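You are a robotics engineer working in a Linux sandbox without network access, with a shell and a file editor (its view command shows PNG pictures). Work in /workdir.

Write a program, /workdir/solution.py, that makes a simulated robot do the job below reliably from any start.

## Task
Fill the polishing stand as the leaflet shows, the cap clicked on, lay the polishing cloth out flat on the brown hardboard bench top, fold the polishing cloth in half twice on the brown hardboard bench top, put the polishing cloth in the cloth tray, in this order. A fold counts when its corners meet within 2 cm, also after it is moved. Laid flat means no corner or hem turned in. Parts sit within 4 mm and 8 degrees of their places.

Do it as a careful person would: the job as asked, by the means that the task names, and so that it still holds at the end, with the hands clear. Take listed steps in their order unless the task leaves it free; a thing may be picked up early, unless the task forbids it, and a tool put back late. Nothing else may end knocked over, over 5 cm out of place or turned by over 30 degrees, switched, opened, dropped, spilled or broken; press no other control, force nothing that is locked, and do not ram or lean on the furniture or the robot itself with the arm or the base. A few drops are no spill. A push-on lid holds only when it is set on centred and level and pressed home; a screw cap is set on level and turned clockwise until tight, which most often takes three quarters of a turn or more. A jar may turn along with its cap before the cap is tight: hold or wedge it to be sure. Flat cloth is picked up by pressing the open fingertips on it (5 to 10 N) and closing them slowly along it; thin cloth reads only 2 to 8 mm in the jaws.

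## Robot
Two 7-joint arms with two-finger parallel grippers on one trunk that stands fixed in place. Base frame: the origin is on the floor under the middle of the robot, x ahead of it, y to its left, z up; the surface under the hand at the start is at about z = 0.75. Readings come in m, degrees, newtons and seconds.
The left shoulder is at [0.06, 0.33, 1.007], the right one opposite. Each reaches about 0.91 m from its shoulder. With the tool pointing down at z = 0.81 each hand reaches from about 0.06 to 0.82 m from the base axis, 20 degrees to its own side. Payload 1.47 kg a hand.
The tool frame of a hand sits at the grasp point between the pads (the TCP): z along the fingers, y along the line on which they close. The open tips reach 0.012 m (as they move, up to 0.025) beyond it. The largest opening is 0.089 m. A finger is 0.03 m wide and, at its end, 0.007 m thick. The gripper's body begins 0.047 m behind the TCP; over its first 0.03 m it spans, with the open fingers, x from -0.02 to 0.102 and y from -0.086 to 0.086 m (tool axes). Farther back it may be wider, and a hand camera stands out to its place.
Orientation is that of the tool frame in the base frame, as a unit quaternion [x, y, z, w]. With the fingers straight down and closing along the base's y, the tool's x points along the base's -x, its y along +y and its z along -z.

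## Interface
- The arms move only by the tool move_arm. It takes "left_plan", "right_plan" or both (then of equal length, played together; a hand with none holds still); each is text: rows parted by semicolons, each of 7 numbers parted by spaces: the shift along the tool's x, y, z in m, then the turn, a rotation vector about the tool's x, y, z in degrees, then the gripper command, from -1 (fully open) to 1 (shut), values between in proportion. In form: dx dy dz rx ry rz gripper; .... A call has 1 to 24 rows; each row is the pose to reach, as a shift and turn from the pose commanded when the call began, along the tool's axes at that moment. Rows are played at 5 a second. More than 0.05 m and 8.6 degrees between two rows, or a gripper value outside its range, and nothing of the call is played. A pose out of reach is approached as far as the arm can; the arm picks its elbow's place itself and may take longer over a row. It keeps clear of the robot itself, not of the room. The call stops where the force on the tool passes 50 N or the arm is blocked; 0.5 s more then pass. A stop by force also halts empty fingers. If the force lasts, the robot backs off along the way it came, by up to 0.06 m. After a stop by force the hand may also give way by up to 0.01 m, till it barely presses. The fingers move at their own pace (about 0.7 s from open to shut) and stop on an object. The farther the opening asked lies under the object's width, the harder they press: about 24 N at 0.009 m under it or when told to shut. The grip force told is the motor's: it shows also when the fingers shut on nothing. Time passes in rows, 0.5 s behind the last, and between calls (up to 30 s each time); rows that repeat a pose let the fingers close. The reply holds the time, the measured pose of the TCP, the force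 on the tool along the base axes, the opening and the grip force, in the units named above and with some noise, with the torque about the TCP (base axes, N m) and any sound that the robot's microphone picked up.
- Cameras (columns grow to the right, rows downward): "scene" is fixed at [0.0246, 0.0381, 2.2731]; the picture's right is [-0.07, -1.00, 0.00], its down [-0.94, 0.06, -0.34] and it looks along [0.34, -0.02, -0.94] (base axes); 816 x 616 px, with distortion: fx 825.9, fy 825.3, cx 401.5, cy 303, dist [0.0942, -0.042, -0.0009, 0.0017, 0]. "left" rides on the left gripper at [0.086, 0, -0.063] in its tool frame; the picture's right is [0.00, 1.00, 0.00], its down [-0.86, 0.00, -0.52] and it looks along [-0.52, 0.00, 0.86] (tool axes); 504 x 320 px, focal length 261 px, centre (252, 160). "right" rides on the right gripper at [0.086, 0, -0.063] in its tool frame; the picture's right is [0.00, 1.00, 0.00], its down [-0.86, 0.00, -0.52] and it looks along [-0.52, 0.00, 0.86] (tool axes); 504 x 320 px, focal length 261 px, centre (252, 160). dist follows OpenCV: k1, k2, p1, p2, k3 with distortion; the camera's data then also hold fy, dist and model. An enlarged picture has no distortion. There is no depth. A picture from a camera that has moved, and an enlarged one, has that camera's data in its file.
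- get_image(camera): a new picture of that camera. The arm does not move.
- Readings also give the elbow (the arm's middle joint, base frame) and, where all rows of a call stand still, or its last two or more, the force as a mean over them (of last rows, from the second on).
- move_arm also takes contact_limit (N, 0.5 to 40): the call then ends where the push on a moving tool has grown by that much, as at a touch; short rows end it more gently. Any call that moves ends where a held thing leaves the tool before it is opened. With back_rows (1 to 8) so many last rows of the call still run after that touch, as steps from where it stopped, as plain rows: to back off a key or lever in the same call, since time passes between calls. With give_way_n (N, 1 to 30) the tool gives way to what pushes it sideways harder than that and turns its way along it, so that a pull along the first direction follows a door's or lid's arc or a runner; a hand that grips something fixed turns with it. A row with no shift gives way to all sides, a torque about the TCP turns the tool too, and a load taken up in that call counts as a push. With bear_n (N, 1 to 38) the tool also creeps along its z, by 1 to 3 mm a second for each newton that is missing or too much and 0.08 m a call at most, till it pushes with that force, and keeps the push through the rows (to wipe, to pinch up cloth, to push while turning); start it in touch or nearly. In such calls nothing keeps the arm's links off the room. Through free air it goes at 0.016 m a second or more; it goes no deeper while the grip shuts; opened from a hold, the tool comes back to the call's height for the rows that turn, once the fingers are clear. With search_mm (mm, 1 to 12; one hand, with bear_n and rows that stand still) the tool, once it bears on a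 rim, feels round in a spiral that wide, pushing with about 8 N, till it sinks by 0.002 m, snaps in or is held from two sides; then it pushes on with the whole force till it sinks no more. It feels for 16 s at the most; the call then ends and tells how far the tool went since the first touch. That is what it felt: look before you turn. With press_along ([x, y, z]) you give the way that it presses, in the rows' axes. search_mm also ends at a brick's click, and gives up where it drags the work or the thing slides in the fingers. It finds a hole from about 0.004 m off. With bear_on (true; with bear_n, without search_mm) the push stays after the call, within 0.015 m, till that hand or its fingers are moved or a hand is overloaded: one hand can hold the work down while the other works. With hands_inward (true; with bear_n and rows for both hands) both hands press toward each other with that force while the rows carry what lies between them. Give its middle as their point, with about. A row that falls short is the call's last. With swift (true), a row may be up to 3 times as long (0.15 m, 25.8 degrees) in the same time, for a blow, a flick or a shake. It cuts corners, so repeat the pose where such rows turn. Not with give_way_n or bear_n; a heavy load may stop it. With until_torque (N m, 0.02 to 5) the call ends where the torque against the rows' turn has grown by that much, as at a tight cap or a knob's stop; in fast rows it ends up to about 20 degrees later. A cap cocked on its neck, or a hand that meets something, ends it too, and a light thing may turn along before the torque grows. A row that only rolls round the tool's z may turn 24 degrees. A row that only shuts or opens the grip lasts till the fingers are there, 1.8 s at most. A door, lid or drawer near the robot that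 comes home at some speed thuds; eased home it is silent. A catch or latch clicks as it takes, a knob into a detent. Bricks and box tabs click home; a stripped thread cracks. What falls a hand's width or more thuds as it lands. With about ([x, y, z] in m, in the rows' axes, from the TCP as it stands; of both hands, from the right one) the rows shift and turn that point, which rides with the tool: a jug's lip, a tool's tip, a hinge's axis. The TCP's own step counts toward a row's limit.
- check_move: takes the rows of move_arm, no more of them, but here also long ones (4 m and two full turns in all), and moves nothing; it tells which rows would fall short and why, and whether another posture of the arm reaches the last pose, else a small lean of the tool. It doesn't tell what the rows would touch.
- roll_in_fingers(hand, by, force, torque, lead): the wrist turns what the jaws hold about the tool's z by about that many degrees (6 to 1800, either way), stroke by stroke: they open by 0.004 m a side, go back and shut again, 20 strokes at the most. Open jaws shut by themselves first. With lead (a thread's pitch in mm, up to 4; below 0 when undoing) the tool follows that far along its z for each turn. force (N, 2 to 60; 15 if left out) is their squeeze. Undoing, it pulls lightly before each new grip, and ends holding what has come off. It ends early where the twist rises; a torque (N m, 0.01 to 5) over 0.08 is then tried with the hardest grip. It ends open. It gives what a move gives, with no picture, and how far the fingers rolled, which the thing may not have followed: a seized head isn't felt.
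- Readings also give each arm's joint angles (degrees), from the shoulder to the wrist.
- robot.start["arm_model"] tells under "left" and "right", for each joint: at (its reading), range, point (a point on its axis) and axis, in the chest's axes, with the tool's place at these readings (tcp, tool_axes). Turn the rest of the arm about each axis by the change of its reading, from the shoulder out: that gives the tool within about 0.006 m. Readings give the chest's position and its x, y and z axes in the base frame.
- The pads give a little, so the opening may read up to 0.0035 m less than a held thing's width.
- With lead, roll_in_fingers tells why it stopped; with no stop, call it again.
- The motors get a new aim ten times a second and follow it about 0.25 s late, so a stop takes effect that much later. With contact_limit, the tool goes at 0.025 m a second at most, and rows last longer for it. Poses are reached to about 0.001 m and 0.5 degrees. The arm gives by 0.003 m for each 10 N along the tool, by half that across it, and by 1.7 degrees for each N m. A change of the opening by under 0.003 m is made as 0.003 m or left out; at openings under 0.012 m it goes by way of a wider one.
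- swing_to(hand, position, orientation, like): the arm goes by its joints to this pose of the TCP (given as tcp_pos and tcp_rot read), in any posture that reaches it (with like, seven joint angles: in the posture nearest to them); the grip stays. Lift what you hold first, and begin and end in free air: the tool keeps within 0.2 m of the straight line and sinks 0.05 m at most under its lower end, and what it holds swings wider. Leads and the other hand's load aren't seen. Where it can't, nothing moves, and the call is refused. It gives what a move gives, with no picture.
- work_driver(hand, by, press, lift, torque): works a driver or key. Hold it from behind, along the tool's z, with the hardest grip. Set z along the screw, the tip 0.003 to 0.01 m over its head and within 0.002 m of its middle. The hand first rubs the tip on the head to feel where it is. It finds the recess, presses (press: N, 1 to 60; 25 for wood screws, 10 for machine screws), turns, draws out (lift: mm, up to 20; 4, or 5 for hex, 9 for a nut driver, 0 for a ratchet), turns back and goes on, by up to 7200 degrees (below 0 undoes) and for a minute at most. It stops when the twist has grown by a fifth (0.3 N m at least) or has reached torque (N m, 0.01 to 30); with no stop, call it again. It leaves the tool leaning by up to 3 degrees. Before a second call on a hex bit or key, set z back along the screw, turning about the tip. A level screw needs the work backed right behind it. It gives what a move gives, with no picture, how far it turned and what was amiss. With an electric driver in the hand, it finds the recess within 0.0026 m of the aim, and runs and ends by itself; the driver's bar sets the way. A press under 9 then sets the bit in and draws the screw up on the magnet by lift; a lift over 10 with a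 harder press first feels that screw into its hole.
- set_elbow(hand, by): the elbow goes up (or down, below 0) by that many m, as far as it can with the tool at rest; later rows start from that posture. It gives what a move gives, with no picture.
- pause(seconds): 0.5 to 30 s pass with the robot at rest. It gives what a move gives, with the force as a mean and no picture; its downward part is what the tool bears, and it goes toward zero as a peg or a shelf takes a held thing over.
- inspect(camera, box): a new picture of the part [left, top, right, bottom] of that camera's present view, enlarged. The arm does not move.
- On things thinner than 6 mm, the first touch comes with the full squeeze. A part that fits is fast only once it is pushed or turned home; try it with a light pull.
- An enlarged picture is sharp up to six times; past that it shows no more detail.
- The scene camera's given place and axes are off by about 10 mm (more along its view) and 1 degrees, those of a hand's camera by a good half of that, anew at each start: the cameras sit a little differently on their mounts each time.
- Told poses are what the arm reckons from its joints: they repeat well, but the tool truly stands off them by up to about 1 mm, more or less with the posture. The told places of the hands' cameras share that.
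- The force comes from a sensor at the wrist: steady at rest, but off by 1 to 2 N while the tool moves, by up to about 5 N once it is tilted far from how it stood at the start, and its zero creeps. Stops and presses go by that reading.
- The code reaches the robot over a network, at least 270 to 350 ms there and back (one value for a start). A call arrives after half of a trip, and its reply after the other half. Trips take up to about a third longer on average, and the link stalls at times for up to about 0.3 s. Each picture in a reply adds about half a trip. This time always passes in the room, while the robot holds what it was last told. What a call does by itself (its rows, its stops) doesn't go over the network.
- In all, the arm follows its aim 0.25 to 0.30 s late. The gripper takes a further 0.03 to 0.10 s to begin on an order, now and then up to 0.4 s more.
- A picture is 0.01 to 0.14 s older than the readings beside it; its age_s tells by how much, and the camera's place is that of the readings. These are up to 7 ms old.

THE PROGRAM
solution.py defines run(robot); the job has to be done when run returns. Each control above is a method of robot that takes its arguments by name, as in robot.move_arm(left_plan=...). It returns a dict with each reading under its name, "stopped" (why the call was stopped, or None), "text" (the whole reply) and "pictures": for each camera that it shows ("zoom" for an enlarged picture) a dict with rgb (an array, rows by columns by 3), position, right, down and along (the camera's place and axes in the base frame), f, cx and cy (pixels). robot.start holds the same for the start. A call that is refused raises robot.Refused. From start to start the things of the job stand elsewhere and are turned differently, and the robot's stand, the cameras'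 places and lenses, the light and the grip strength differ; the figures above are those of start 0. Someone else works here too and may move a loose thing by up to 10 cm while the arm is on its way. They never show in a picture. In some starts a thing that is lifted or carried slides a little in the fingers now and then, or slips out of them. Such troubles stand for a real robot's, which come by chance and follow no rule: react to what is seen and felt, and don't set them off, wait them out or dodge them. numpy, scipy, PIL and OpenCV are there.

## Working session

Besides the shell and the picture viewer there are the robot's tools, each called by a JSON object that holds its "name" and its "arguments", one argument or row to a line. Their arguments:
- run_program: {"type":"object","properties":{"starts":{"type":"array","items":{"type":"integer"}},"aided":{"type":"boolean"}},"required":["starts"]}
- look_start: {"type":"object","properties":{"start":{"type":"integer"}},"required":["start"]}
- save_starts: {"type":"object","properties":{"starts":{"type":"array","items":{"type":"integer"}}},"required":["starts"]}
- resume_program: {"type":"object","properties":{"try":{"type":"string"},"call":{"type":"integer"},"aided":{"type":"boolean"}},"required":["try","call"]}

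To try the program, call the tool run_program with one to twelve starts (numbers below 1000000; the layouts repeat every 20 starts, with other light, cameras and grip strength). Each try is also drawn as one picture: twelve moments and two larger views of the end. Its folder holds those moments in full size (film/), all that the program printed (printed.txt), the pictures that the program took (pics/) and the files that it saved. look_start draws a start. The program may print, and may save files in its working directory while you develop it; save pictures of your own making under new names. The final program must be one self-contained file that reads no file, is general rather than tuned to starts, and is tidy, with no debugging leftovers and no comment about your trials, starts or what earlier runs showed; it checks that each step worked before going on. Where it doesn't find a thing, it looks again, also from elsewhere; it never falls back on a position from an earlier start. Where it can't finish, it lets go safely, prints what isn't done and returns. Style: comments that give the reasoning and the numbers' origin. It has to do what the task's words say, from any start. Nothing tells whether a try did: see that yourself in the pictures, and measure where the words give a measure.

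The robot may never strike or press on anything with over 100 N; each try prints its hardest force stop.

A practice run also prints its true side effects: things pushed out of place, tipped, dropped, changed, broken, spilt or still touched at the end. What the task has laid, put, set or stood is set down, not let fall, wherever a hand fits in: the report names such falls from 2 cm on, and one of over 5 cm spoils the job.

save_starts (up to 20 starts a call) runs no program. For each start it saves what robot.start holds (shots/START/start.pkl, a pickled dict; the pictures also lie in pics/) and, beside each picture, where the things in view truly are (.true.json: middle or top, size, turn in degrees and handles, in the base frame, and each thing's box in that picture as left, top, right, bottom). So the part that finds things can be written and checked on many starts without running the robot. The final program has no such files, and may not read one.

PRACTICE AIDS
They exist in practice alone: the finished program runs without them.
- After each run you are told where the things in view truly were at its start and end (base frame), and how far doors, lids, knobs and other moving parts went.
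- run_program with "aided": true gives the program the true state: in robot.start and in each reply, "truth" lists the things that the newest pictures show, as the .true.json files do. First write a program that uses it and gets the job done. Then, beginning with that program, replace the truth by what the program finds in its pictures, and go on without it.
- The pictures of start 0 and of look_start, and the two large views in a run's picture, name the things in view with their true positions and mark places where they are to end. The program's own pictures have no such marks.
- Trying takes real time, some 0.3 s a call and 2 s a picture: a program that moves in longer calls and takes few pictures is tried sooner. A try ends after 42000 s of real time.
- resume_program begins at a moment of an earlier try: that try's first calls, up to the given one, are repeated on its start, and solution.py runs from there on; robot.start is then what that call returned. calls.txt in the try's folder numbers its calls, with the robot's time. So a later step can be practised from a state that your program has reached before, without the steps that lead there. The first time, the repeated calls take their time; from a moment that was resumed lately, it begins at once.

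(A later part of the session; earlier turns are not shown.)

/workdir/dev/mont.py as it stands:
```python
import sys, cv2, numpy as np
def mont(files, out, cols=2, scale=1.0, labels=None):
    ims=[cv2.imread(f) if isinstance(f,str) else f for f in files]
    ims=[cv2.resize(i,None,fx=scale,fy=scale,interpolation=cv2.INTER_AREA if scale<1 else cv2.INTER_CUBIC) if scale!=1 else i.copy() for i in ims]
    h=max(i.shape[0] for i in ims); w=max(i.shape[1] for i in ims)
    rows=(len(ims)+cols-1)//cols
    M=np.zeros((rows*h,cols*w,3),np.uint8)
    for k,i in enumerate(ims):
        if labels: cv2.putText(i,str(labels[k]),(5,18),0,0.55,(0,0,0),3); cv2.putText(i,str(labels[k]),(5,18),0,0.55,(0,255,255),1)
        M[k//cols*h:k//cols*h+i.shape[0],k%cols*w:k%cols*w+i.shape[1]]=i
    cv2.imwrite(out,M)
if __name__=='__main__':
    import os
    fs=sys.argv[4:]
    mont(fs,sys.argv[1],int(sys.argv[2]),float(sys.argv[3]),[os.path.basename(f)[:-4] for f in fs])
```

```bash
cd /workdir; cat exp/c1.py dev/debug.py; for s in 4 6 7 8 9; do echo == $s; tail -n 5 runs/009_start$s/log.txt | cut -c1-200; tail -n 2 runs/009_start$s/calls.txt; done
```

```text
TIP=tip_reach(0.003)
def leaned(arm,tip,R):
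    a=arm.azimuth(tip); axis=at(direction(a-90),0)
    for lean in range(0,66,5):
        axes=turn(axis,lean)@R; p=tip-TIP*axes[:,2]; q=arm.posture(p,axes)
        if q is not None and q[3]>48: break
    return p,axes
def tip_of(arm): return arm.p+TIP*arm.R[:,2]
def left_of(u): return np.array([-u[1],u[0]])
def hand_points(p,R,w):
    P=[np.stack(np.meshgrid(*[np.linspace(a,b,max(2,int((b-a)/0.015)+1)) for a,b in zip(*box)]),-1).reshape(-1,3) for box in hand_boxes(w)[-4:-1]+[([-0.04,-0.05,-0.25],[0.05,0.05,-0.077]),([0.05,-0.045,-0.11],[0.105,0.045,-0.077])]]
    return moved(frame(p,R),np.concatenate(P))
def hands_gap(spots,w=0.055):
    A,B=[hand_points(at(xy,0),tool(yaw),w) for xy,yaw in spots.values()]
    return spatial.cKDTree(A).query(B)[0].min()
class Cloth:
    def __init__(s,rig,kit):
        s.rig,s.kit,s.z=rig,kit,kit.z; s.L,s.R=rig.left,rig.right
        b=kit.stand.T[:2,3]+[0.065,-0.335]; s.front=b[0]-0.37; s.site=np.array([s.front+0.19,b[1]+0.03])
        s.chart=Chart(s.site-0.4,s.site+0.4,0.001); s.n=0
    def park(s,arm):
        side=1 if arm is s.L else -1
        s.rig.travel(arm,np.array([0.36,s.site[1]+side*0.42,1.04]),tool(0),OPEN,0.92)
    def look(s,tag,xy=None):
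        xy=s.site if xy is None else xy
        s.park(s.L); V=[]
        for yaw,off in ((30,(-0.02,-0.05)),(5,(0.0,0.04))):
            s.rig.travel(s.R,*camera_pose(at(xy+off,s.z+0.40),yaw,25),OPEN,0.92); V.append(s.rig.look(s.R))
        o=Outline(V,s.chart,s.z); c=[t for t in REC[-1]['truth'] if t['name']=='polishing cloth']; s.n+=1
        im=V[-1].sample(V[-1].rgb,s.chart.points(s.z))[...,::-1].copy()
        cv2.polylines(im,[s.chart.pixel(o.points).round().astype(np.int32)],True,(255,0,0),1)
        for k in o.corners:
            u=tuple(s.chart.pixel(k.xy).astype(int).tolist()); cv2.circle(im,u,7,(0,0,255),2)
        if c:
            C=np.array(c[0]['own_corners']); s.C=C; D=lambda i,j:np.linalg.norm(C[i]-C[j])
            for q in C: cv2.circle(im,tuple(s.chart.pixel(q).astype(int).tolist()),4,(0,160,0),-1)
            log('LOOK',tag,'t=%.0f'%s.rig.reply['clock'],'open',c[0]['lies_open'],'top %.3f'%(c[0]['top_z']-0.75),'area %.2f'%(o.area/0.09),'sides',' '.join('%.3f'%D(i,(i+1)%4) for i in range(4)),'diag %.3f %.3f'%(D(0,2),D(1,3)),'flaws',' '.join('%.1f'%k.flaw for k in o.corners))
        cv2.imwrite('top_%02d_%s.png'%(s.n,tag),im[::-1,::-1][170:630,170:630]); dump('rec',REC)
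        return o
    def pinch(s,spots,w=0.055,F=7):
        rig=s.rig
        for a in rig.arms:
            if a not in spots: s.park(a)
        pose={a:leaned(a,at(xy,s.z),tool(yaw))[1] if not a.reaches(at(xy,s.z+0.1),tool(yaw)) else tool(yaw) for a,(xy,yaw) in spots.items()}
        if len(spots)==2 and np.linalg.norm(s.R.p[:2]-spots[s.L][0])<0.3: s.park(s.R)
        for a,(xy,yaw) in spots.items():
            r=rig.travel(a,at(xy,s.z+0.10),pose[a],w,0.87)
            if r: log('  travel',a.name,r[:80])
        rig.follow({a:[(at(xy,s.z+tip_reach(w)+0.014),pose[a],None)] for a,(xy,yaw) in spots.items()},0.012)
        rig.play({a:[(a.p,a.R,a.grip)]*7 for a in spots},bear_n=F)
        h={a:a.p[2]-tip_reach(a.width)-s.z for a in spots}
        rig.play({a:[(a.p,a.R,x) for x in np.linspace(a.grip,0,6)[1:]] for a in spots},bear_n=F)
        log('  pinch',' '.join('%s h %.4f F %.0f w %.4f'%(a.name,h[a],a.force[2],a.width) for a in spots))
        return all(a.width>0.0008 for a in spots)
    def move(s,paths,step=0.025):
        r=s.rig.follow({a:[(*leaned(a,t,R),None) for t,R in path] for a,path in paths.items()},step)
        miss=max(np.linalg.norm(tip_of(a)-path[-1][0]) for a,path in paths.items())
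        if miss>0.008: log('  short by %.3f'%miss)
        return r
    def stretch(s,most=0.34):
        rig,L,R=s.rig,s.L,s.R; u=unit(at(L.p-R.p,0)); base=(R.force-L.force)@u
        for k in range(30):
            gap=np.linalg.norm(tip_of(L)-tip_of(R))
            if gap>most or (R.force-L.force)@u>4: break
            rig.follow({L:[(L.p+0.03*u,None,None)],R:[(R.p-0.03*u,None,None)]},0.003,contact_limit=2)
        log('  taut at %.3f'%gap,'pull %.1f'%((R.force-L.force)@u/2),'w',L.width,R.width)
        return gap
    def release(s,arms,w,mode):
        rig=s.rig
        if mode=='press':
            rig.play({a:[(a.p,a.R,0)]*4 for a in arms},bear_n=3)
            rig.play({a:[(a.p+(at(a.R[:,1],0)*np.sign(a.R[:,1]@(a.p-rig.other(a).p))*x/2 if len(arms)==2 else 0),a.R,x) for x in np.linspace(0,w,6)[1:]] for a in arms},bear_n=3)
        else: rig.play({a:[(a.p,a.R,x) for x in np.linspace(0,w,4)[1:]] for a in arms})
        rig.follow({a:[(a.p-0.04*a.R[:,2],None,None),(a.p-0.04*a.R[:,2]+0.06*UP,None,None)] for a in arms},0.015)
    def spread(s,o,style,rel):
        L,R=s.L,s.R; K=o.corners; opts=[]
        for i,j in itertools.permutations(range(len(K)),2):
            a,b=K[i],K[j]; d=np.linalg.norm(a.xy-b.xy)      # a: left hand, b: right hand, anticlockwise from a to b
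            if not 0.08<d<0.33 or (o.middle-a.xy)@left_of(b.xy-a.xy)<0: continue
            between=[K[(i+k)%len(K)].flaw for k in range(1,(j-i)%len(K))]
            cost=a.flaw+b.flaw+sum(max(0,3-f) for f in between)+abs(wrap(heading(b.xy-a.xy)+90))/60
            da,db=[np.linalg.norm(s.C[:,:2]-k.xy,axis=1) for k in (a,b)]
            cost+=-6*(da.min()<0.015)-6*(db.min()<0.015)+12*((da.argmin()-db.argmin())%2==0)
            if style=='edge':
                spots={L:(a.xy+0.038*a.after+0.02*a.before,heading(left_of(a.after))),R:(b.xy+0.038*b.before+0.02*b.after,heading(-left_of(b.before)))}; ends={L:0,R:0}
            else:
                spots={L:(a.xy+0.038*a.inward,heading(a.inward)),R:(b.xy+0.038*b.inward,heading(b.inward))}; ends={L:-45,R:45}
            for tl,tr in itertools.product((0,30,60,-30),(0,-30,-60,30)):
                sp={L:(spots[L][0],spots[L][1]+tl),R:(spots[R][0],spots[R][1]+tr)}
                opts.append((cost+(abs(tl)+abs(tr))/40,sp,{L:ends[L]+tl,R:ends[R]+tr},d,tl,tr))
        for cost,sp,ends,d,tl,tr in sorted(opts,key=lambda x:x[0])[:150]:
            if all(a.reaches(at(xy,s.z+0.03),tool(yaw)) for a,(xy,yaw) in sp.items()) and hands_gap(sp)>0.025: break
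        else: log('  no pair'); return False
        log('  pair cost %.1f d %.2f turn %d %d'%(cost,d,tl,tr),'true dist',[np.linalg.norm(s.C[:,:2]-xy,axis=1).round(2).tolist() for xy,_ in sp.values()])
        if not s.pinch(sp,0.05 if style=='edge' else 0.055):
            s.release([L,R],0.05,'air'); return True
        xf,yc=s.site[0]+0.15,s.site[1]; z=s.z; sg={L:1,R:-1}
        half=max(0.07,min(0.085,np.linalg.norm(L.p-R.p)/2))
        s.move({a:[(tip_of(a)+0.10*UP,a.R),(np.array([xf-0.08,yc+sg[a]*half,z+0.33]),tool(ends[a]*0.3))] for a in(L,R)})
        gap=s.stretch(); half=gap/2-0.002
        s.move({a:[(np.array([x,yc+sg[a]*half,z+h]),tool(ends[a])) for x,h in((xf+0.04,0.32),(xf+0.03,0.29),(xf-0.03,0.24),(xf-0.14,0.14),(xf-0.25,0.035),(xf-0.28,0.008))] for a in(L,R)})
        log('  laid w',L.width,R.width,L.force,R.force)
        s.release([L,R],0.05,rel); return True
    def fold_mid(s,o,u,arms,sense,tilt,w=0.055):
        c,u,along,across=o.axes(u); v=left_of(u); L,R=s.L,s.R; z=s.z
        if len(arms)==2:
            if v@(L.shoulder-R.shoulder)<0: v=-v
            spots={L:(c+v*(across/2-0.025),heading(-v)),R:(c-v*(across/2-0.025),heading(v))}
        else:
            a=arms[0]; spots={a:(c,min((heading(v),heading(-v)),key=lambda y:abs(wrap(y-a.azimuth(c)))))}
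        if not s.pinch(spots,w): s.release(arms,0.05,'air'); return False
        d=u*sense; h=along/2; axis=at(left_of(d),0)
        s.move({a:[(at(xy,z+h+0.02),tool(yaw))] for a,(xy,yaw) in spots.items()},0.015)
        s.peek('hang')
        s.move({a:[(at(xy+d*x,z+y),turn(axis,tilt*t)@tool(yaw)) for x,y,t in((-0.09,h+0.02,0),(-0.08,h,0),(-0.04,h-0.03,0.2),(h-0.09,0.03,1),(h-0.07,0.012,1))] for a,(xy,yaw) in spots.items()},0.015)
        s.release(arms,0.02,'air'); return True
    def fold_over(s,o,u,arms,tilt):
        c,u,along,across=o.axes(u); v=left_of(u); L,R=s.L,s.R; z=s.z; e=c-u*(along/2-0.017)
        if len(arms)==2: spots={L:(e+v*(across/2-0.036),heading(u)),R:(e-v*(across/2-0.036),heading(u))}
        else: spots={arms[0]:(e,heading(u))}
        if not s.pinch(spots,0.05): s.release(arms,0.05,'air'); return False
        reach=along-0.03; axis=at(v,0); sg={L:-1,R:1}
        s.move({a:[(at(xy+u*reach*(1-math.cos(t))/2+(v*sg[a]*0.0 if len(arms)==2 else 0),z+0.012+0.36*along*math.sin(t)),turn(axis,tilt*t/math.pi)@tool(yaw)) for t in np.linspace(0.25,math.pi,9)] for a,(xy,yaw) in spots.items()},0.015)
        s.release(arms,0.04,'air'); return True
    def peek(s,tag):
        r=s.rig.robot.get_image(camera='scene'); c=truth(r,'polishing cloth')
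        if c: log('  ',tag,(np.array(c[0]['own_corners'])-at(s.site,0.75)).round(3).tolist())
    def lift_test(s,o,how):
        c,u,along,across=o.axes(np.array([0,1.0])); R=s.R
        xy=c if how=='centre' else c+u*(along/2-0.04)*how
        if not s.pinch({R:(xy,heading(u)-90)},0.06): s.release([R],0.05,'air'); return
        s.move({R:[(at(xy,s.z+0.17),R.R)]},0.015); s.peek('carried')
        if how=='centre':
            s.move({R:[(at(xy,s.z+0.01),R.R)]},0.015); s.release([R],0.06,'press')
        else:
            d=u*how; s.move({R:[(at(xy+d*x,s.z+y),R.R) for x,y in((-0.12,0.14),(-0.11,0.11),(-0.02,0.03),(0,0.01))]},0.015); s.release([R],0.05,'air')
def run(robot):
    import traceback
    n=start_no(robot); robot=record(robot); rig=Rig(robot); L,R=rig.left,rig.right
    try:
        rig.swing(R,np.array([0.35,-0.35,1.10]),tool(0,0))
        kit=Kit(rig)
        try: kit.fill()
        except Trouble: log(traceback.format_exc())
        log('ASSEMBLED',rig.reply['clock'],'call',robot.n)
        rig.go(L,at(L.p,0.95)); rig.unwind(L)
        c=Cloth(rig,kit); c.park(L); V=[]
        for yaw,pitch,d in ((-40,10,0.38),(0,30,0.36),(30,45,0.36),(30,15,0.36),(70,30,0.36),(110,15,0.38)):
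            rig.travel(R,*aimed_pose(at(c.site+[0,-0.1],c.z),yaw,pitch,d),OPEN,0.95); V.append(rig.look(R))
        R.mount,z,ok=fit_mount(V,c.z); log('right',R.mount,z,ok)
        k=[0,1,2,4,5,6,7,8,9,10,11,12].index(n)
        style=('edge','diag')[k%2]; rel=('air','press')[k//2%2]; log('VARIANT',k,style,rel)
        for it in range(4):
            o=c.look('spread%d'%it)
            if o.area>0.085 or it==3 or not c.spread(o,style,rel): break
        if o.area>0.075:
            f1=k%3; log('FOLD1',f1)
            c.fold_over(o,np.array([1.0,0]),[L,R],30) if f1==2 else c.fold_mid(o,np.array([1.0,0]),[L,R],-1,(0,40)[f1])
            o=c.look('fold1'); f2=k//3%2; log('FOLD2',f2)
            c.fold_mid(o,np.array([0,1.0]),[R],-1,30) if f2==0 else c.fold_over(o,np.array([0,1.0]),[R],30)
            o=c.look('fold2'); how=('centre',-1)[k//6]; log('LIFT',how)
            c.lift_test(o,how); c.look('moved')
    except Exception:
        log(traceback.format_exc())
    log('end',rig.reply['clock'],time.process_time())
    dump('rec',REC)
import pickle, os, time
np.set_printoptions(precision=4, suppress=True, linewidth=200)
def dump(name, obj):
    pickle.dump(obj, open(name + '.pkl', 'wb'))
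def truth(reply, name):
    return [t for t in reply.get('truth', []) if t['name'] == name]
def show(arm, tag=''):
    print(tag, arm.name, 'p', arm.p, 'yaw %.1f' % heading(arm.R[:, 0]), 'z', arm.R[:, 2], 'w %.4f' % arm.width, 'F', arm.force, 'q', arm.joints)
class Timed:
    def __init__(s, robot): s.r=robot; s.start=robot.start; s.Refused=robot.Refused; s.log=[]; s.clock=0
    def __getattr__(s, n):
        f=getattr(s.r,n)
        def g(**k):
            t=time.time(); r=f(**k); c=r.get('clock',s.clock)
            s.log.append((n,round(time.time()-t,1),round(c-s.clock,1))); s.clock=c
            return r
        return g
_log = open('log.txt', 'w')
def log(*a):
    print(*a, file=_log); _log.flush()
def show(arm, tag=''):
    log(tag, arm.name, 'p', arm.p, 'yaw %.1f' % heading(arm.R[:, 0]), 'w %.4f' % arm.width, 'F', arm.force, 'q', arm.joints.round().astype(int))
def resume_start(robot):
    """a resumed program's start lacks the arm model"""
    if 'arm_model' not in robot.start:
        robot.start['arm_model'] = pickle.load(open('/workdir/shots/0/start.pkl', 'rb'))['arm_model']
        if 'left_tcp_pos' not in robot.start:
            robot.start.update(robot.pause(seconds=0.5))
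def cloth_truth(robot, tag, camera='scene'):
    r = robot.get_image(camera=camera); c = truth(r, 'polishing cloth')
    if c: log(tag, 'own', c[0]['own_corners'], 'open', c[0]['lies_open'], 'top', c[0]['top_z'], {k:v for k,v in c[0].items() if k not in ('own_corners','lies_open','top_z','name','corners')})
    return (c[0] if c else None), r

REC=[]
def record(robot):
    """keep every picture with the truth beside it; log stops"""
    look, play = Rig.look, Rig.play
    class Tap:
        def __init__(s): s.start=robot.start; s.Refused=robot.Refused; s.n=0; s.last=None
        def __getattr__(s, name):
            f=getattr(robot,name)
            def g(**k):
                try: r=f(**k)
                except robot.Refused as e:
                    log('   REFUSED',name,e); raise
                s.n+=1; s.last=r
                if r.get('stopped') and 'contact_limit' not in k and 'search_mm' not in k: log('   STOP call',s.n,r['stopped'][:110])
                if 'heard' in r.get('text',''): log('   HEARD call',s.n,r.get('heard'),[l for l in r['text'].split('\n') if 'heard' in l])
                return r
            return g
    tap=Tap()
    def look2(rig, arm):
        v=look(rig,arm); r=tap.last
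        REC.append(dict(n=tap.n,arm=arm.name,pic=r['pictures'][arm.name],w=arm.width,truth=r.get('truth',[]),mount=arm.mount.copy(),bench=arm.bench))
        return v
    Rig.look=look2
    return tap

START_NO={0.444:0, 0.447:1, 0.398:2, 0.416:3, 0.270:4, 0.382:5, 0.350:6, 0.437:7, 0.367:8, 0.464:9, 0.409:10, 0.387:11, 0.410:12, 0.358:13, 0.358:14, 0.474:15, 0.425:16, 0.451:17, 0.454:18, 0.382:19}
def start_no(robot): return START_NO.get(round(robot.start['left_tcp_pos'][0],3))
== 4
  pair cost -4.0 d 0.12 turn 60 -30 true dist [[0.19, 0.14, 0.03, 0.18], [0.08, 0.03, 0.12, 0.25]]
  travel right fell short
  pinch left h 0.0528 F 0 w 0.0000 right h 0.1563 F -0 w 0.0000
LOOK spread3 t=619 open 0.38 top 0.052 area 0.40 sides 0.100 0.128 0.216 0.256 diag 0.191 0.281 flaws 1.7 3.3 2.4 2.3 1.5
end 618.6 30.046493567
267 618.6 s move_arm
268 619.0 s get_image
== 6
  pinch left h 0.0014 F 6 w 0.0036 right h 0.0016 F 7 w 0.0036
  taut at 0.185 pull 2.5 w 0.0032 0.0036
  laid w 0.0032 0.0036 [0.7 0.  0.8] [0.1 0.3 1.6]
LOOK spread3 t=401 open 0.63 top 0.045 area 0.66 sides 0.258 0.217 0.247 0.302 diag 0.357 0.362 flaws 2.7 3.5 1.0 2.4 2.2
end 400.9 27.640807893
147 400.9 s move_arm
148 401.3 s get_image
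== 7
  pinch left h 0.0021 F 7 w 0.0027 right h 0.0022 F 7 w 0.0031
  taut at 0.180 pull 2.4 w 0.0027 0.0031
  laid w 0.0027 0.0031 [ 0.1 -5.   0.4] [ 0.1  5.6 -0.2]
LOOK spread3 t=417 open 0.75 top 0.049 area 0.81 sides 0.218 0.272 0.283 0.240 diag 0.355 0.358 flaws 1.5 1.3 1.6 4.0 1.1 2.4
end 417.3 23.118701243
154 417.3 s move_arm
155 417.6 s get_image
== 8
right [ 0.0043  0.0018  0.005  -0.0115  0.0068  0.0024] 0.7502059131699723 456
VARIANT 7 diag press
LOOK spread0 t=480 open 0.32 top 0.058 area 0.33 sides 0.126 0.089 0.189 0.219 diag 0.200 0.214 flaws 3.2 0.7 1.5 1.6 3.4 3.2 1.7 1.2
  no pair
end 480.1 41.544401336
213 480.1 s move_arm
214 480.4 s get_image
== 9
right [ 0.0024  0.0001  0.0194 -0.0029  0.0046  0.0081] 0.7501060003234973 123
VARIANT 8 edge air
LOOK spread0 t=487 open 0.38 top 0.063 area 0.37 sides 0.129 0.067 0.240 0.231 diag 0.189 0.244 flaws 2.5 2.9 0.9 6.7 7.6 1.8 3.1 2.1 0.9
  no pair
end 487.0 67.55148835
250 487.0 s move_arm
251 487.4 s get_image
```

```bash
cd /workdir; cat dev/short.sh; for s in 5 6 7; do echo ==== $s; sh dev/short.sh runs/009_start$s/log.txt | cut -c1-330 | head -60; done
```

```text
#!/bin/bash
sed -E 's/stopped in row ([0-9]+) \((left|right) hand\): the force on the tool changed by as much as was asked; the commanded pose now lies on the row.s line, as far along as the tool got/TOUCH\1/; s/np.float64//g; s/np.int64//g; s/([0-9]\.[0-9]{4})[0-9]+/\1/g; s/ +/ /g' "$@" | grep -vE '^(left|right) joints allow|^chest|^(left|right) elbow'
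==== 5
calibrate [-0.0013 -0.0019 0.0061 0.0122 0.0081 0.0013] 0.7501 255
stand [0.5859 0.3449 0.7502] 0.0012 0.9056
calibrate [-0.0018 -0.0022 0.0058 0.0114 0.0087 0.0011] 0.7506 449
stand [0.5856 0.3452 0.7506] -0.0549 0.8726
 found white bar [0.464 0.5479] 0.95
 found cap [0.4895 0.396 ] 0.92
 found felt wheel [0.386 0.1547] 0.92
 found blue bar [0.3411 0.375 ] 0.92
 found felt wheel [0.391 0.2193] 0.89
 found felt wheel [0.458 0.311] 0.87
 found green bar [0.5824 0.1982] 0.87
 found brown bar [0.4762 0.1358] 0.84
 found bottle [0.417 0.4195] 0.83
 found felt wheel [0.3147 0.4547] 0.83
== brown bar 0 42.9
 grasp merit 0.0142 [ 0. 0. 54.9009] [ 0. 0. -1.] 0.0446
 refit brown bar 0.77 [0.4768 0.1354 0.7506] [ 0.5895 -0.3895 0. ]
 grasp merit 0.0142 [ 0. 0. 54.9009] [ 0. 0. -1.] 0.0446
 refit brown bar 0.87 [0.477 0.1349 0.7506] [ 0.1611 -0.527 0. ]
 down [-0.4847 -0.4872 0.1557]
 held 0.0253 [0.2 0.1 0. ]
 hold 0.65 [-0.7173 -0.326 0. ] -1.3663e-17
 release 0.0052
 carried None 0.0248 [0.618 0.4363 0.8499]
 hold 0.79 [-0.234 -0.0017 -0.1797] -0.4050
 base 0.00 [ 3.0332 -5.0684 0. ] -0.0065
 inserted over 0.0223 [ 0.1 0. -0.3]
 searched None None [ 0.0146 0.3123 22.1731] [-1.8 2.5 7.6]
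 hold 0.77 [-0.2229 -0.1204 -0.1803] -0.3856
 base 0.51 [ 3.1903 -4.6526 0. ] -0.0492
 inserted over 0.0226 [-0.1 -0.2 0.6]
 searched None None [ 6.413 0.2071 22.4473] [0.7 2.6 7.2]
 hold 0.93 [-0.3362 -0.0522 -0.2733] -0.6067
 base 0.52 [0.0822 1.0079 0. ] 0.0315
 inserted over 0.0225 [ 0.3 -0.3 0.2]
 searched None None [ 6.4061 -0.4079 22.8102] [-0.4 3. 7.4]
Traceback (most recent call last):
 File "solution.py", line 1514, in run
 try: kit.fill()
 ~~~~~~~~^^
 File "solution.py", line 1223, in fill
 if hold is not None and self.put(thing, hold, xy):
 ~~~~~~~~^^^^^^^^^^^^^^^^^
 File "solution.py", line 1176, in put
 self.set_aside(thing, hold)
 ~~~~~~~~~~~~~~^^^^^^^^^^^^^
 File "solution.py", line 1199, in set_aside
 raise Trouble("the %s does not go in" % thing.shape.name)
<run_path>.Trouble: the brown bar does not go in

ASSEMBLED 141.9 call 47
 HEARD call 49 thud ['heard: thud']
right [-0.0042 0.0005 0.0047 0.002 0.0036 0.0105] 0.7511 163
Traceback (most recent call last):
 File "solution.py", line 1522, in run
 k=[0,1,2,4,5,6,7,8,9,10,11,12].index(n)
ValueError: 19 is not in list

end 165.5 16.9837
==== 6
calibrate [ 0.0031 -0.0032 -0.0002 0.0074 0.0116 -0.0148] 0.7505 211
stand [0.6355 0.5456 0.7506] 0.1052 0.8713
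calibrate [ 0.0034 -0.003 -0.0003 0.0078 0.011 -0.0148] 0.7503 296
stand [0.6358 0.5457 0.7504] 0.0068 0.8643
 found cap [0.6559 0.7551] 0.98
 found white bar [0.4277 0.5897] 0.97
 found felt wheel [0.4511 0.3747] 0.94
 found green bar [0.4082 0.4835] 0.93
 found felt wheel [0.4853 0.4923] 0.92
 found felt wheel [0.4995 0.6874] 0.89
 found brown bar [0.3487 0.6235] 0.89
 found felt wheel [0.5256 0.6113] 0.87
 found blue bar [0.4133 0.4376] 0.86
 found bottle [0.3597 0.3568] 0.81
== brown bar 0 42.5
 grasp merit 0.0148 [ 0. 0. 54.9009] [ 0. 0. -1.] 0.0446
 refit brown bar 0.86 [0.3487 0.6238 0.7504] [0.0384 0.3335 0. ]
 grasp merit 0.0147 [ 0. 0. 54.9009] [ 0. 0. -1.] 0.0446
 refit brown bar 0.93 [0.3494 0.624 0.7504] [0.6162 0.2025 0. ]
 down [ 0.3419 -0.289 -0.492 ]
 held 0.0248 [ 0.3 0.1 -0.4]
 hold 0.81 [-0.5808 -0.3589 -0. ] -2.8986e-18
 release 0.0054
 STOP call 32 stopped in row 5 (left hand): the held thing left the tool; the commanded pose is now the measured one
 carried stopped in row 5 (left hand): the held thing left the tool; the commanded pose is now the measured one 0.0 [0.3715 0.6244 0.8555]
 found white bar [0.4278 0.5896] 0.99
 found cap [0.6557 0.7551] 0.96
 found felt wheel [0.5256 0.6114] 0.96
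 found felt wheel [0.4511 0.3744] 0.93
 found felt wheel [0.4993 0.6875] 0.93
 found felt wheel [0.4853 0.4923] 0.91
 found blue bar [0.4133 0.4377] 0.88
 found green bar [0.4083 0.4835] 0.86
 found brown bar [0.355 0.6285] 0.85
 found bottle [0.36 0.3565] 0.82
== brown bar 1 98.9
 grasp merit 0.0147 [ 0. 0. 54.9009] [ 0. 0. -1.] 0.0446
 refit brown bar 0.83 [0.3547 0.6289 0.7504] [-0.326 0.4519 0. ]
 grasp merit 0.0147 [ 0. 0. 54.9009] [ 0. 0. -1.] 0.0446
 refit brown bar 0.91 [0.3554 0.6287 0.7504] [ 0.6637 -0.2366 0. ]
 down [-0.1651 -0.1022 -0.392 ]
 held 0.0248 [ 0.3 0.3 -0.2]
 hold 0.76 [-0.06 -0.3744 0. ] 1.9379e-18
 release 0.0054
 carried None 0.0248 [0.6684 0.6357 0.8482]
 hold 0.77 [-0.2766 0.2141 -1.442 ] -0.5491
 base 0.00 [ 5.5253 -1.5406 0. ] 0.2356
 inserted over 0.0235 [ 0.2 -0.3 0.6]
 searched None None [ 0.0165 0.9297 23.6424] [-0.3 1.6 6.2]
 hold 0.85 [-0.6077 -0.0025 1.3734] -1.0724
 base 0.00 [ 5.4371 -1.2989 0. ] 0.3407
 inserted over 0.0226 [-0.2 0.2 -0.6]
 searched None None [ 6.5139 -2.1457 22.668 ] [0.3 3. 6.3]
 hold 0.79 [ 0.1342 -0.0733 -1.1114] 0.2633
 base 0.00 [ 4.8739 -1.1983 0. ] 0.1373
 inserted over 0.0235 [-0.2 0.3 -0.1]
 searched None None [ 0.5406 -5.7882 23.5794] [3.9 0.1 6.9]
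Traceback (most recent call last):
 File "solution.py", line 1514, in run
 try: kit.fill()
==== 7
calibrate [-0.0062 0.0027 -0.0041 -0.0062 -0.0112 0.003 ] 0.7497 116
stand [0.5349 0.5437 0.7497] -0.1155 0.8856
calibrate [-0.0069 0.0035 -0.004 -0.0045 -0.0096 0.0035] 0.7495 100
stand [0.5349 0.5437 0.7496] -0.1951 0.8729
 found cap [0.4043 0.6244] 0.91
 found green bar [0.3135 0.2797] 0.90
 found felt wheel [0.3063 0.7027] 0.90
 found felt wheel [0.283 0.5841] 0.88
 found blue bar [0.4361 0.5448] 0.88
 found white bar [0.4467 0.7163] 0.87
 found felt wheel [0.5363 0.3172] 0.80
 found bottle [0.3672 0.5373] 0.79
 found brown bar [0.4844 0.3833] 0.75
 found felt wheel [0.3133 0.4727] 0.69
== brown bar 0 42.3
 grasp merit 0.0145 [ 0. 0. 54.9009] [ 0. 0. -1.] 0.0446
 refit brown bar 0.71 [0.4843 0.3842 0.7496] [-0.085 0.9583 0. ]
 grasp merit 0.0145 [ 0. 0. 54.9009] [ 0. 0. -1.] 0.0446
 refit brown bar 0.84 [0.4847 0.3844 0.7496] [0.3948 0.1308 0. ]
 down [ 0.1673 0.2199 -0.783 ]
 held 0.0250 [-0.5 -0.2 3.1]
 hold 0.67 [ 1.0245 -0.4501 0. ] -4.7859e-22
 release 0.0054
 carried None 0.025 [0.567 0.6334 0.8472]
 hold 0.77 [-0.0167 -0.0851 0.2208] -0.0037
 base 0.71 [-3.7564 3.94 -0. ] -2.3184
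 inserted over 0.0184 [-0.1 0. -0.3]
 searched None None [ 0.8972 0.8476 -0.313 ] [ 1.1 -0.8 7.9]
 refit brown bar 0.73 [0.5671 0.6374 0.7596] [0.3217 1.1253 2.0629]
== white bar 0 99.7
 grasp merit 0.0144 [ 0. 0. 54.9009] [ 0. 0. -1.] 0.0446
 refit white bar 0.98 [0.4459 0.7163 0.7496] [-0.8022 -0.0186 0. ]
 grasp merit 0.0145 [ 0. 0. 54.9009] [ 0. 0. -1.] 0.0446
 refit white bar 0.95 [0.4455 0.7164 0.7496] [-0.3479 0.1543 0. ]
 down [-0.4128 0.0667 0.517 ]
 held 0.0250 [-0.1 -0.1 0.5]
 hold 0.81 [ 1.2402 -0.3087 0. ] 0.0
 release 0.0054
 carried None 0.025 [0.5646 0.5934 0.8496]
 hold 0.89 [-0.1578 0.1481 0.389 ] -0.3192
 base 0.82 [ 0.3397 -0.8531 0. ] -2.8013
 inserted over -0.0002 [-0.1 -0.1 0.4]
 refit white bar 0.85 [0.5656 0.5933 0.7579] [-0.1542 0.1357 0.296 ]
== green bar 0 124.8
 grasp merit 0.0146 [ 0. 0. 54.9009] [ 0. 0. -1.] 0.0446
 refit green bar 0.84 [0.3137 0.2797 0.7496] [ 0.2769 -0.0135 0. ]
 grasp merit 0.0146 [ 0. 0. 54.9009] [ 0. 0. -1.] 0.0446
 refit green bar 0.82 [0.314 0.2796 0.7496] [ 0.2518 -0.0881 0. ]
 down [-0.4006 0.1365 0.117 ]
 held 0.0250 [-0.3 0. 0.5]
 hold 0.64 [ 0.6053 -0.2415 0. ] 1.2733e-17
 release 0.0054
 carried None 0.025 [0.5639 0.5506 0.8482]
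 hold 0.85 [-0.2506 0.0054 0.5643] -0.3722
 base 0.20 [ 5.8668 -0.1264 0. ] -2.8459
 inserted over 0.0215 [-0.3 0. 0.6]
 searched None None [ 0.7728 -0.2427 21.5382] [1. 2. 6.3]
 hold 0.91 [-0.2884 0.0177 -0.0171] -0.4335
 base 0.19 [5.4734 0.3712 0. ] -2.6857
 inserted over 0.0215 [-0.2 -0.2 0.2]
```

```bash
cd /workdir; ls runs/009_start1/top_* runs/009_start2/top_* runs/009_start11/top_* runs/009_start12/top_* runs/009_start0/top_*; python3 dev/mont.py /tmp/m1.png 4 0.85 runs/009_start1/top_* runs/009_start2/top_*
```

```text
runs/009_start0/top_01_spread0.png
runs/009_start0/top_02_spread1.png
runs/009_start0/top_03_spread2.png
runs/009_start0/top_04_spread3.png
runs/009_start1/top_01_spread0.png
runs/009_start1/top_02_spread1.png
runs/009_start1/top_03_spread2.png
runs/009_start1/top_04_spread3.png
runs/009_start1/top_05_fold1.png
runs/009_start1/top_06_fold2.png
runs/009_start1/top_07_moved.png
runs/009_start11/top_01_spread0.png
runs/009_start11/top_02_spread1.png
runs/009_start11/top_03_spread2.png
runs/009_start11/top_04_spread3.png
runs/009_start11/top_05_fold1.png
runs/009_start11/top_06_fold2.png
runs/009_start11/top_07_moved.png
runs/009_start12/top_01_spread0.png
runs/009_start12/top_02_spread1.png
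runs/009_start12/top_03_spread2.png
runs/009_start12/top_04_spread3.png
runs/009_start12/top_05_fold1.png
runs/009_start12/top_06_fold2.png
runs/009_start12/top_07_moved.png
runs/009_start2/top_01_spread0.png
runs/009_start2/top_02_spread1.png
runs/009_start2/top_03_spread2.png
runs/009_start2/top_04_fold1.png
runs/009_start2/top_05_fold2.png
runs/009_start2/top_06_moved.png
```

```bash
cd /workdir; cat > /tmp/t1.py <<'E'
import pickle,numpy as np,sys
np.set_printoptions(precision=4,suppress=True,linewidth=200)
for s in sys.argv[1:]:
    R=pickle.load(open('runs/009_start%s/rec.pkl'%s,'rb')); last={}
    print('==',s)
    for q in R:
        for t in q['truth']:
            if 'stand' in t['name'] or 'tray' in t['name']:
                v=np.r_[t.get('middle',t.get('top')),t.get('turn',t.get('turn_deg',0))]
                if t['name'] not in last or np.abs(v-last[t['name']])[:3].max()>0.0015:
                    print(q['n'],t['name'],v); last[t['name']]=v
    print(R[0]['truth'][0])
E
python3 /tmp/t1.py 5 6 7 12
```

```text
== 5
4 polish tray [ 0.486 -0.284  0.754  0.   ]
4 cloth tray [None 0]
4 polishing stand [None 0]Traceback (most recent call last):
  File "/tmp/t1.py", line 10, in <module>
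    if t['name'] not in last or np.abs(v-last[t['name']])[:3].max()>0.0015:
                                       ~^~~~~~~~~~~~~~~~
TypeError: unsupported operand type(s) for -: 'NoneType' and 'NoneType'
```

View /tmp/m1.png

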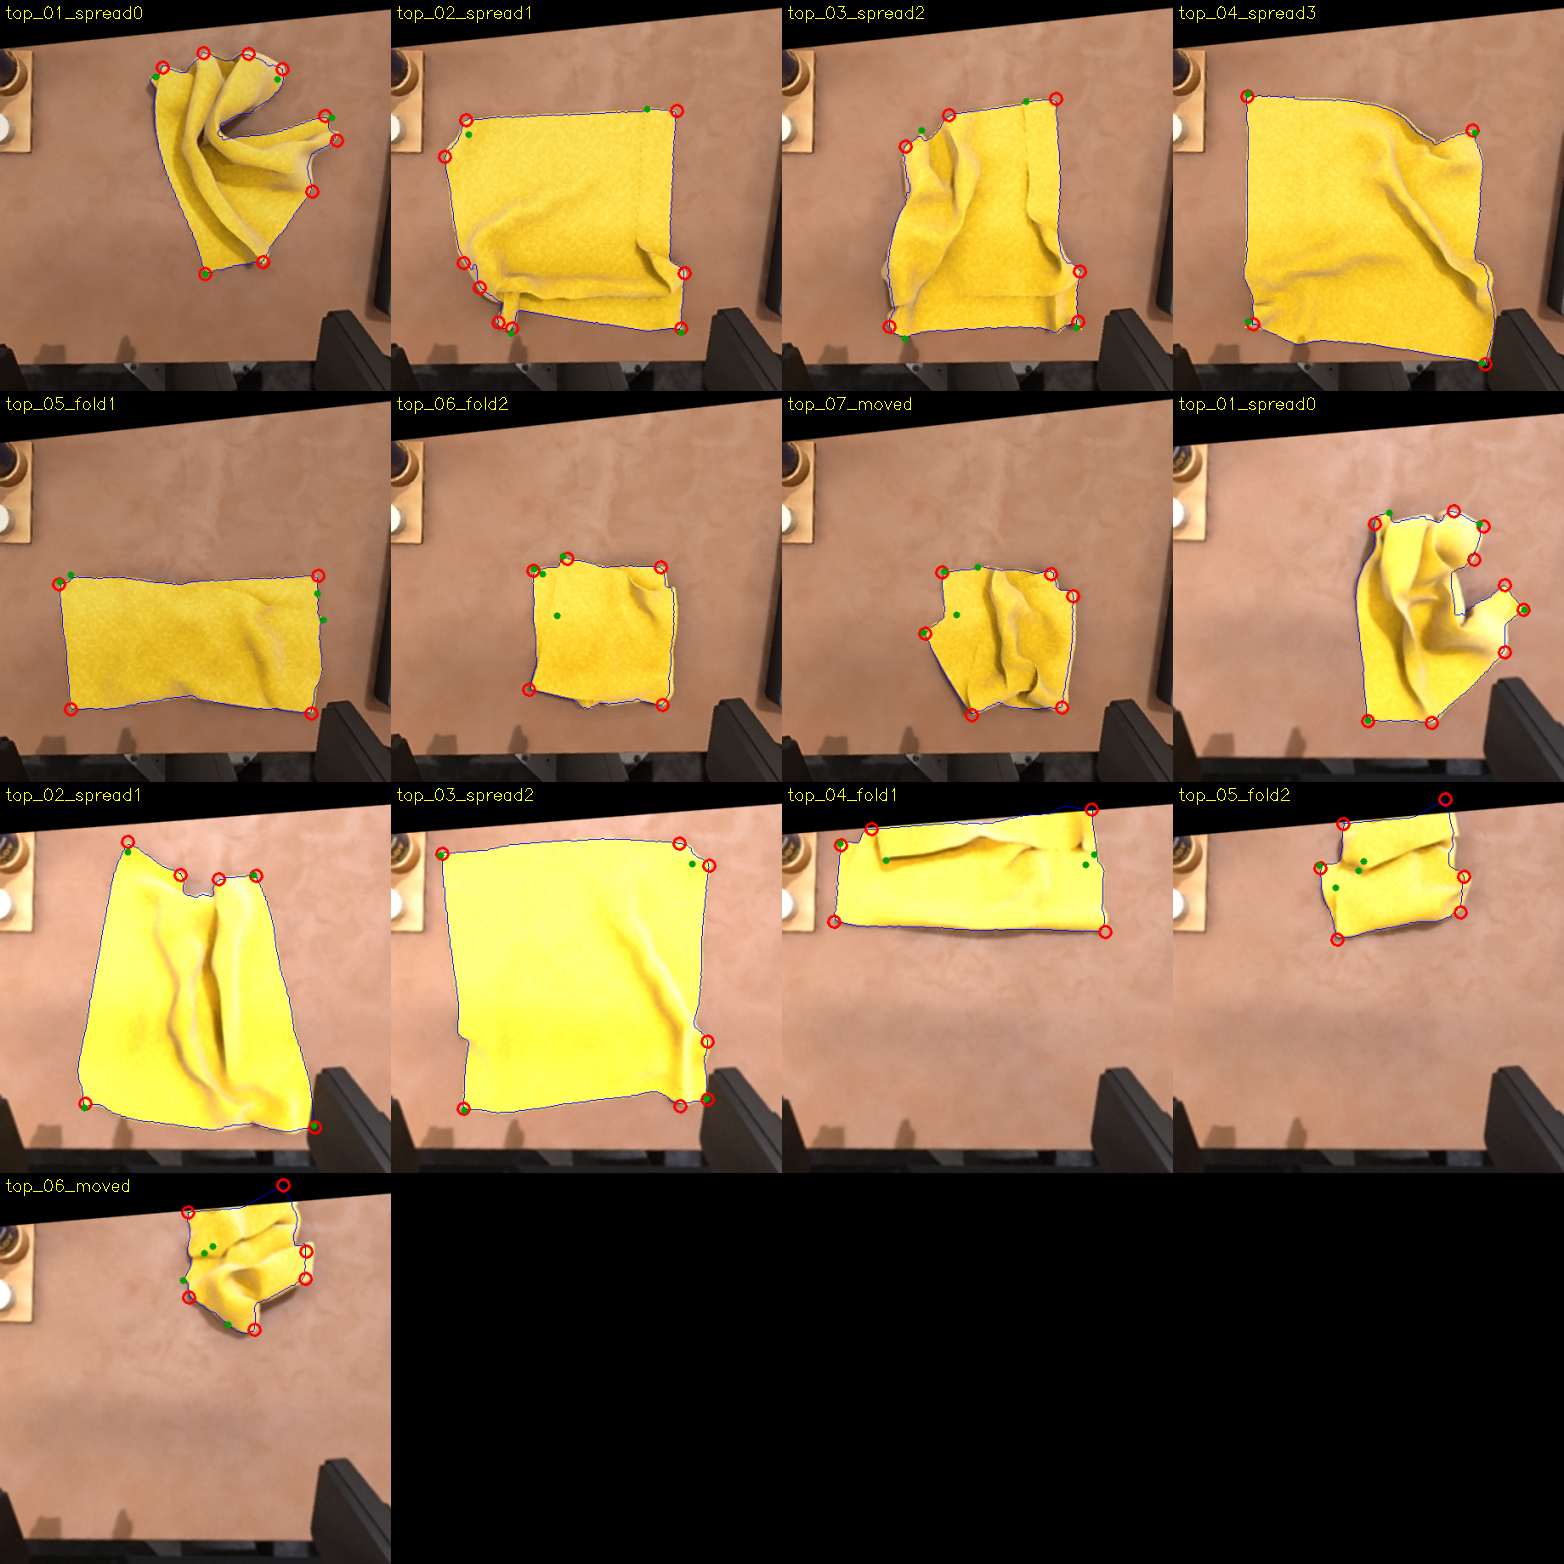

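```bash
cd /workdir; cat > /tmp/t1.py <<'E'
import pickle,numpy as np,sys
np.set_printoptions(precision=4,suppress=True,linewidth=200)
for s in sys.argv[1:]:
    R=pickle.load(open('runs/009_start%s/rec.pkl'%s,'rb')); last=None
    print('==',s)
    for q in R:
        for t in q['truth']:
            if t['name']=='polishing stand':
                if last is None: print(t)
                v=np.array(t['center'] if 'center' in t else t['centre'] if 'centre' in t else t['position'])
                if last is None or np.abs(v-last).max()>0.001:
                    print(q['n'],v,{k:t[k] for k in t if 'turn' in k or 'yaw' in k}); last=v
E
python3 - <<'E'
import pickle
R=pickle.load(open('/workdir/runs/009_start5/rec.pkl','rb'))
for t in R[3]['truth']+R[0]['truth']: print(str(t)[:500])
E
```

```text
{'name': 'compound bar', 'centre': [0.476, 0.136, 0.78], 'size': [0.025, 0.025, 0.06], 'yaw': -154.0, 'tilt': 0, 'foot_top_z': [0.75, 0.81]}
{'name': 'compound bar', 'centre': [0.464, 0.548, 0.78], 'size': [0.025, 0.025, 0.06], 'yaw': 51.0, 'tilt': 0, 'foot_top_z': [0.75, 0.81]}
{'name': 'compound bar', 'centre': [0.582, 0.198, 0.78], 'size': [0.025, 0.025, 0.06], 'yaw': 176.0, 'tilt': 0, 'foot_top_z': [0.75, 0.81]}
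{'name': 'compound bar', 'centre': [0.34, 0.375, 0.78], 'size': [0.025, 0.025, 0.06], 'yaw': 147.0, 'tilt': 0, 'foot_top_z': [0.75, 0.81]}
{'name': 'felt wheel', 'centre': [0.39, 0.219, 0.76], 'size': [0.034, 0.034, 0.02], 'yaw': 108.0, 'tilt': 0, 'foot_top_z': [0.75, 0.77]}
{'name': 'felt wheel', 'centre': [0.314, 0.454, 0.76], 'size': [0.034, 0.034, 0.02], 'yaw': 84.0, 'tilt': 0, 'foot_top_z': [0.75, 0.77]}
{'name': 'felt wheel', 'centre': [0.457, 0.311, 0.76], 'size': [0.034, 0.034, 0.02], 'yaw': 75.0, 'tilt': 0, 'foot_top_z': [0.75, 0.77]}
{'name': 'felt wheel', 'centre': [0.385, 0.154, 0.76], 'size': [0.034, 0.034, 0.02], 'yaw': -176.0, 'tilt': 0, 'foot_top_z': [0.75, 0.77]}
{'name': 'alloy polish', 'centre': [0.416, 0.419, 0.795], 'size': [0.039, 0.039, 0.091], 'yaw': 104.0, 'tilt': 0, 'foot_top_z': [0.75, 0.841]}
{'name': 'polish cap', 'centre': [0.488, 0.396, 0.758], 'size': [0.024, 0.024, 0.017], 'yaw': 169.0, 'tilt': 0, 'foot_top_z': [0.75, 0.767]}
{'name': 'polishing cloth', 'centre': [0.559, -0.01, 0.77], 'corners': [[0.642, -0.075, 0.76], [0.633, 0.065, 0.751], [0.405, 0.049, 0.751], [0.476, -0.107, 0.751]], 'top_z': 0.822, 'own_corners': [[0.633, 0.065, 0.751], [0.632, -0.064, 0.751], [0.575, -0.136, 0.769], [0.405, 0.049, 0.751]], 'lies_open': 0.38}
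{'name': 'brown hardboard bench top', 'top': [0.65, 0.01, 0.75], 'size': [1.28, 0.74], 'yaw': -90.0}
{'name': 'polish tray', 'top': [0.486, -0.284, 0.754], 'size': [0.224, 0.224], 'yaw': -73.0}
{'name': 'polishing stand', 'centre': [0.585, 0.345, 0.769], 'size': [0.23, 0.12, 0.038], 'yaw': -90.0, 'tilt': 0, 'foot_top_z': [0.75, 0.788]}
{'name': 'cloth tray', 'centre': [0.486, -0.284, 0.765], 'size': [0.23, 0.23, 0.03], 'yaw': -73.0, 'tilt': 0, 'foot_top_z': [0.75, 0.78]}
{'name': 'compound bar', 'centre': [0.476, 0.136, 0.78], 'size': [0.025, 0.025, 0.06], 'yaw': -154.0, 'tilt': 0, 'foot_top_z': [0.75, 0.81]}
{'name': 'compound bar', 'centre': [0.464, 0.548, 0.78], 'size': [0.025, 0.025, 0.06], 'yaw': 51.0, 'tilt': 0, 'foot_top_z': [0.75, 0.81]}
{'name': 'compound bar', 'centre': [0.582, 0.198, 0.78], 'size': [0.025, 0.025, 0.06], 'yaw': 176.0, 'tilt': 0, 'foot_top_z': [0.75, 0.81]}
{'name': 'compound bar', 'centre': [0.34, 0.375, 0.78], 'size': [0.025, 0.025, 0.06], 'yaw': 147.0, 'tilt': 0, 'foot_top_z': [0.75, 0.81]}
{'name': 'felt wheel', 'centre': [0.39, 0.219, 0.76], 'size': [0.034, 0.034, 0.02], 'yaw': 108.0, 'tilt': 0, 'foot_top_z': [0.75, 0.77]}
{'name': 'felt wheel', 'centre': [0.314, 0.454, 0.76], 'size': [0.034, 0.034, 0.02], 'yaw': 84.0, 'tilt': 0, 'foot_top_z': [0.75, 0.77]}
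{'name': 'felt wheel', 'centre': [0.457, 0.311, 0.76], 'size': [0.034, 0.034, 0.02], 'yaw': 75.0, 'tilt': 0, 'foot_top_z': [0.75, 0.77]}
{'name': 'felt wheel', 'centre': [0.385, 0.154, 0.76], 'size': [0.034, 0.034, 0.02], 'yaw': -176.0, 'tilt': 0, 'foot_top_z': [0.75, 0.77]}
{'name': 'alloy polish', 'centre': [0.416, 0.419, 0.795], 'size': [0.039, 0.039, 0.091], 'yaw': 104.0, 'tilt': 0, 'foot_top_z': [0.75, 0.841]}
{'name': 'polish cap', 'centre': [0.488, 0.396, 0.758], 'size': [0.024, 0.024, 0.017], 'yaw': 169.0, 'tilt': 0, 'foot_top_z': [0.75, 0.767]}
{'name': 'polishing cloth', 'centre': [0.559, -0.01, 0.77], 'corners': [[0.642, -0.075, 0.76], [0.633, 0.065, 0.751], [0.405, 0.049, 0.751], [0.476, -0.107, 0.751]], 'top_z': 0.822, 'own_corners': [[0.633, 0.065, 0.751], [0.632, -0.064, 0.751], [0.575, -0.136, 0.769], [0.405, 0.049, 0.751]], 'lies_open': 0.38}
{'name': 'brown hardboard bench top', 'top': [0.65, 0.01, 0.75], 'size': [1.28, 0.74], 'yaw': -90.0}
{'name': 'polish tray', 'top': [0.486, -0.284, 0.754], 'size': [0.224, 0.224], 'yaw': -73.0}
{'name': 'cloth tray', 'centre': [0.486, -0.284, 0.765], 'size': [0.23, 0.23, 0.03], 'yaw': -73.0, 'tilt': 0, 'foot_top_z': [0.75, 0.78]}
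{'name': 'polishing stand', 'centre': [0.585, 0.345, 0.769], 'size': [0.23, 0.12, 0.038], 'yaw': -90.0, 'tilt': 0, 'foot_top_z': [0.75, 0.788]}
```

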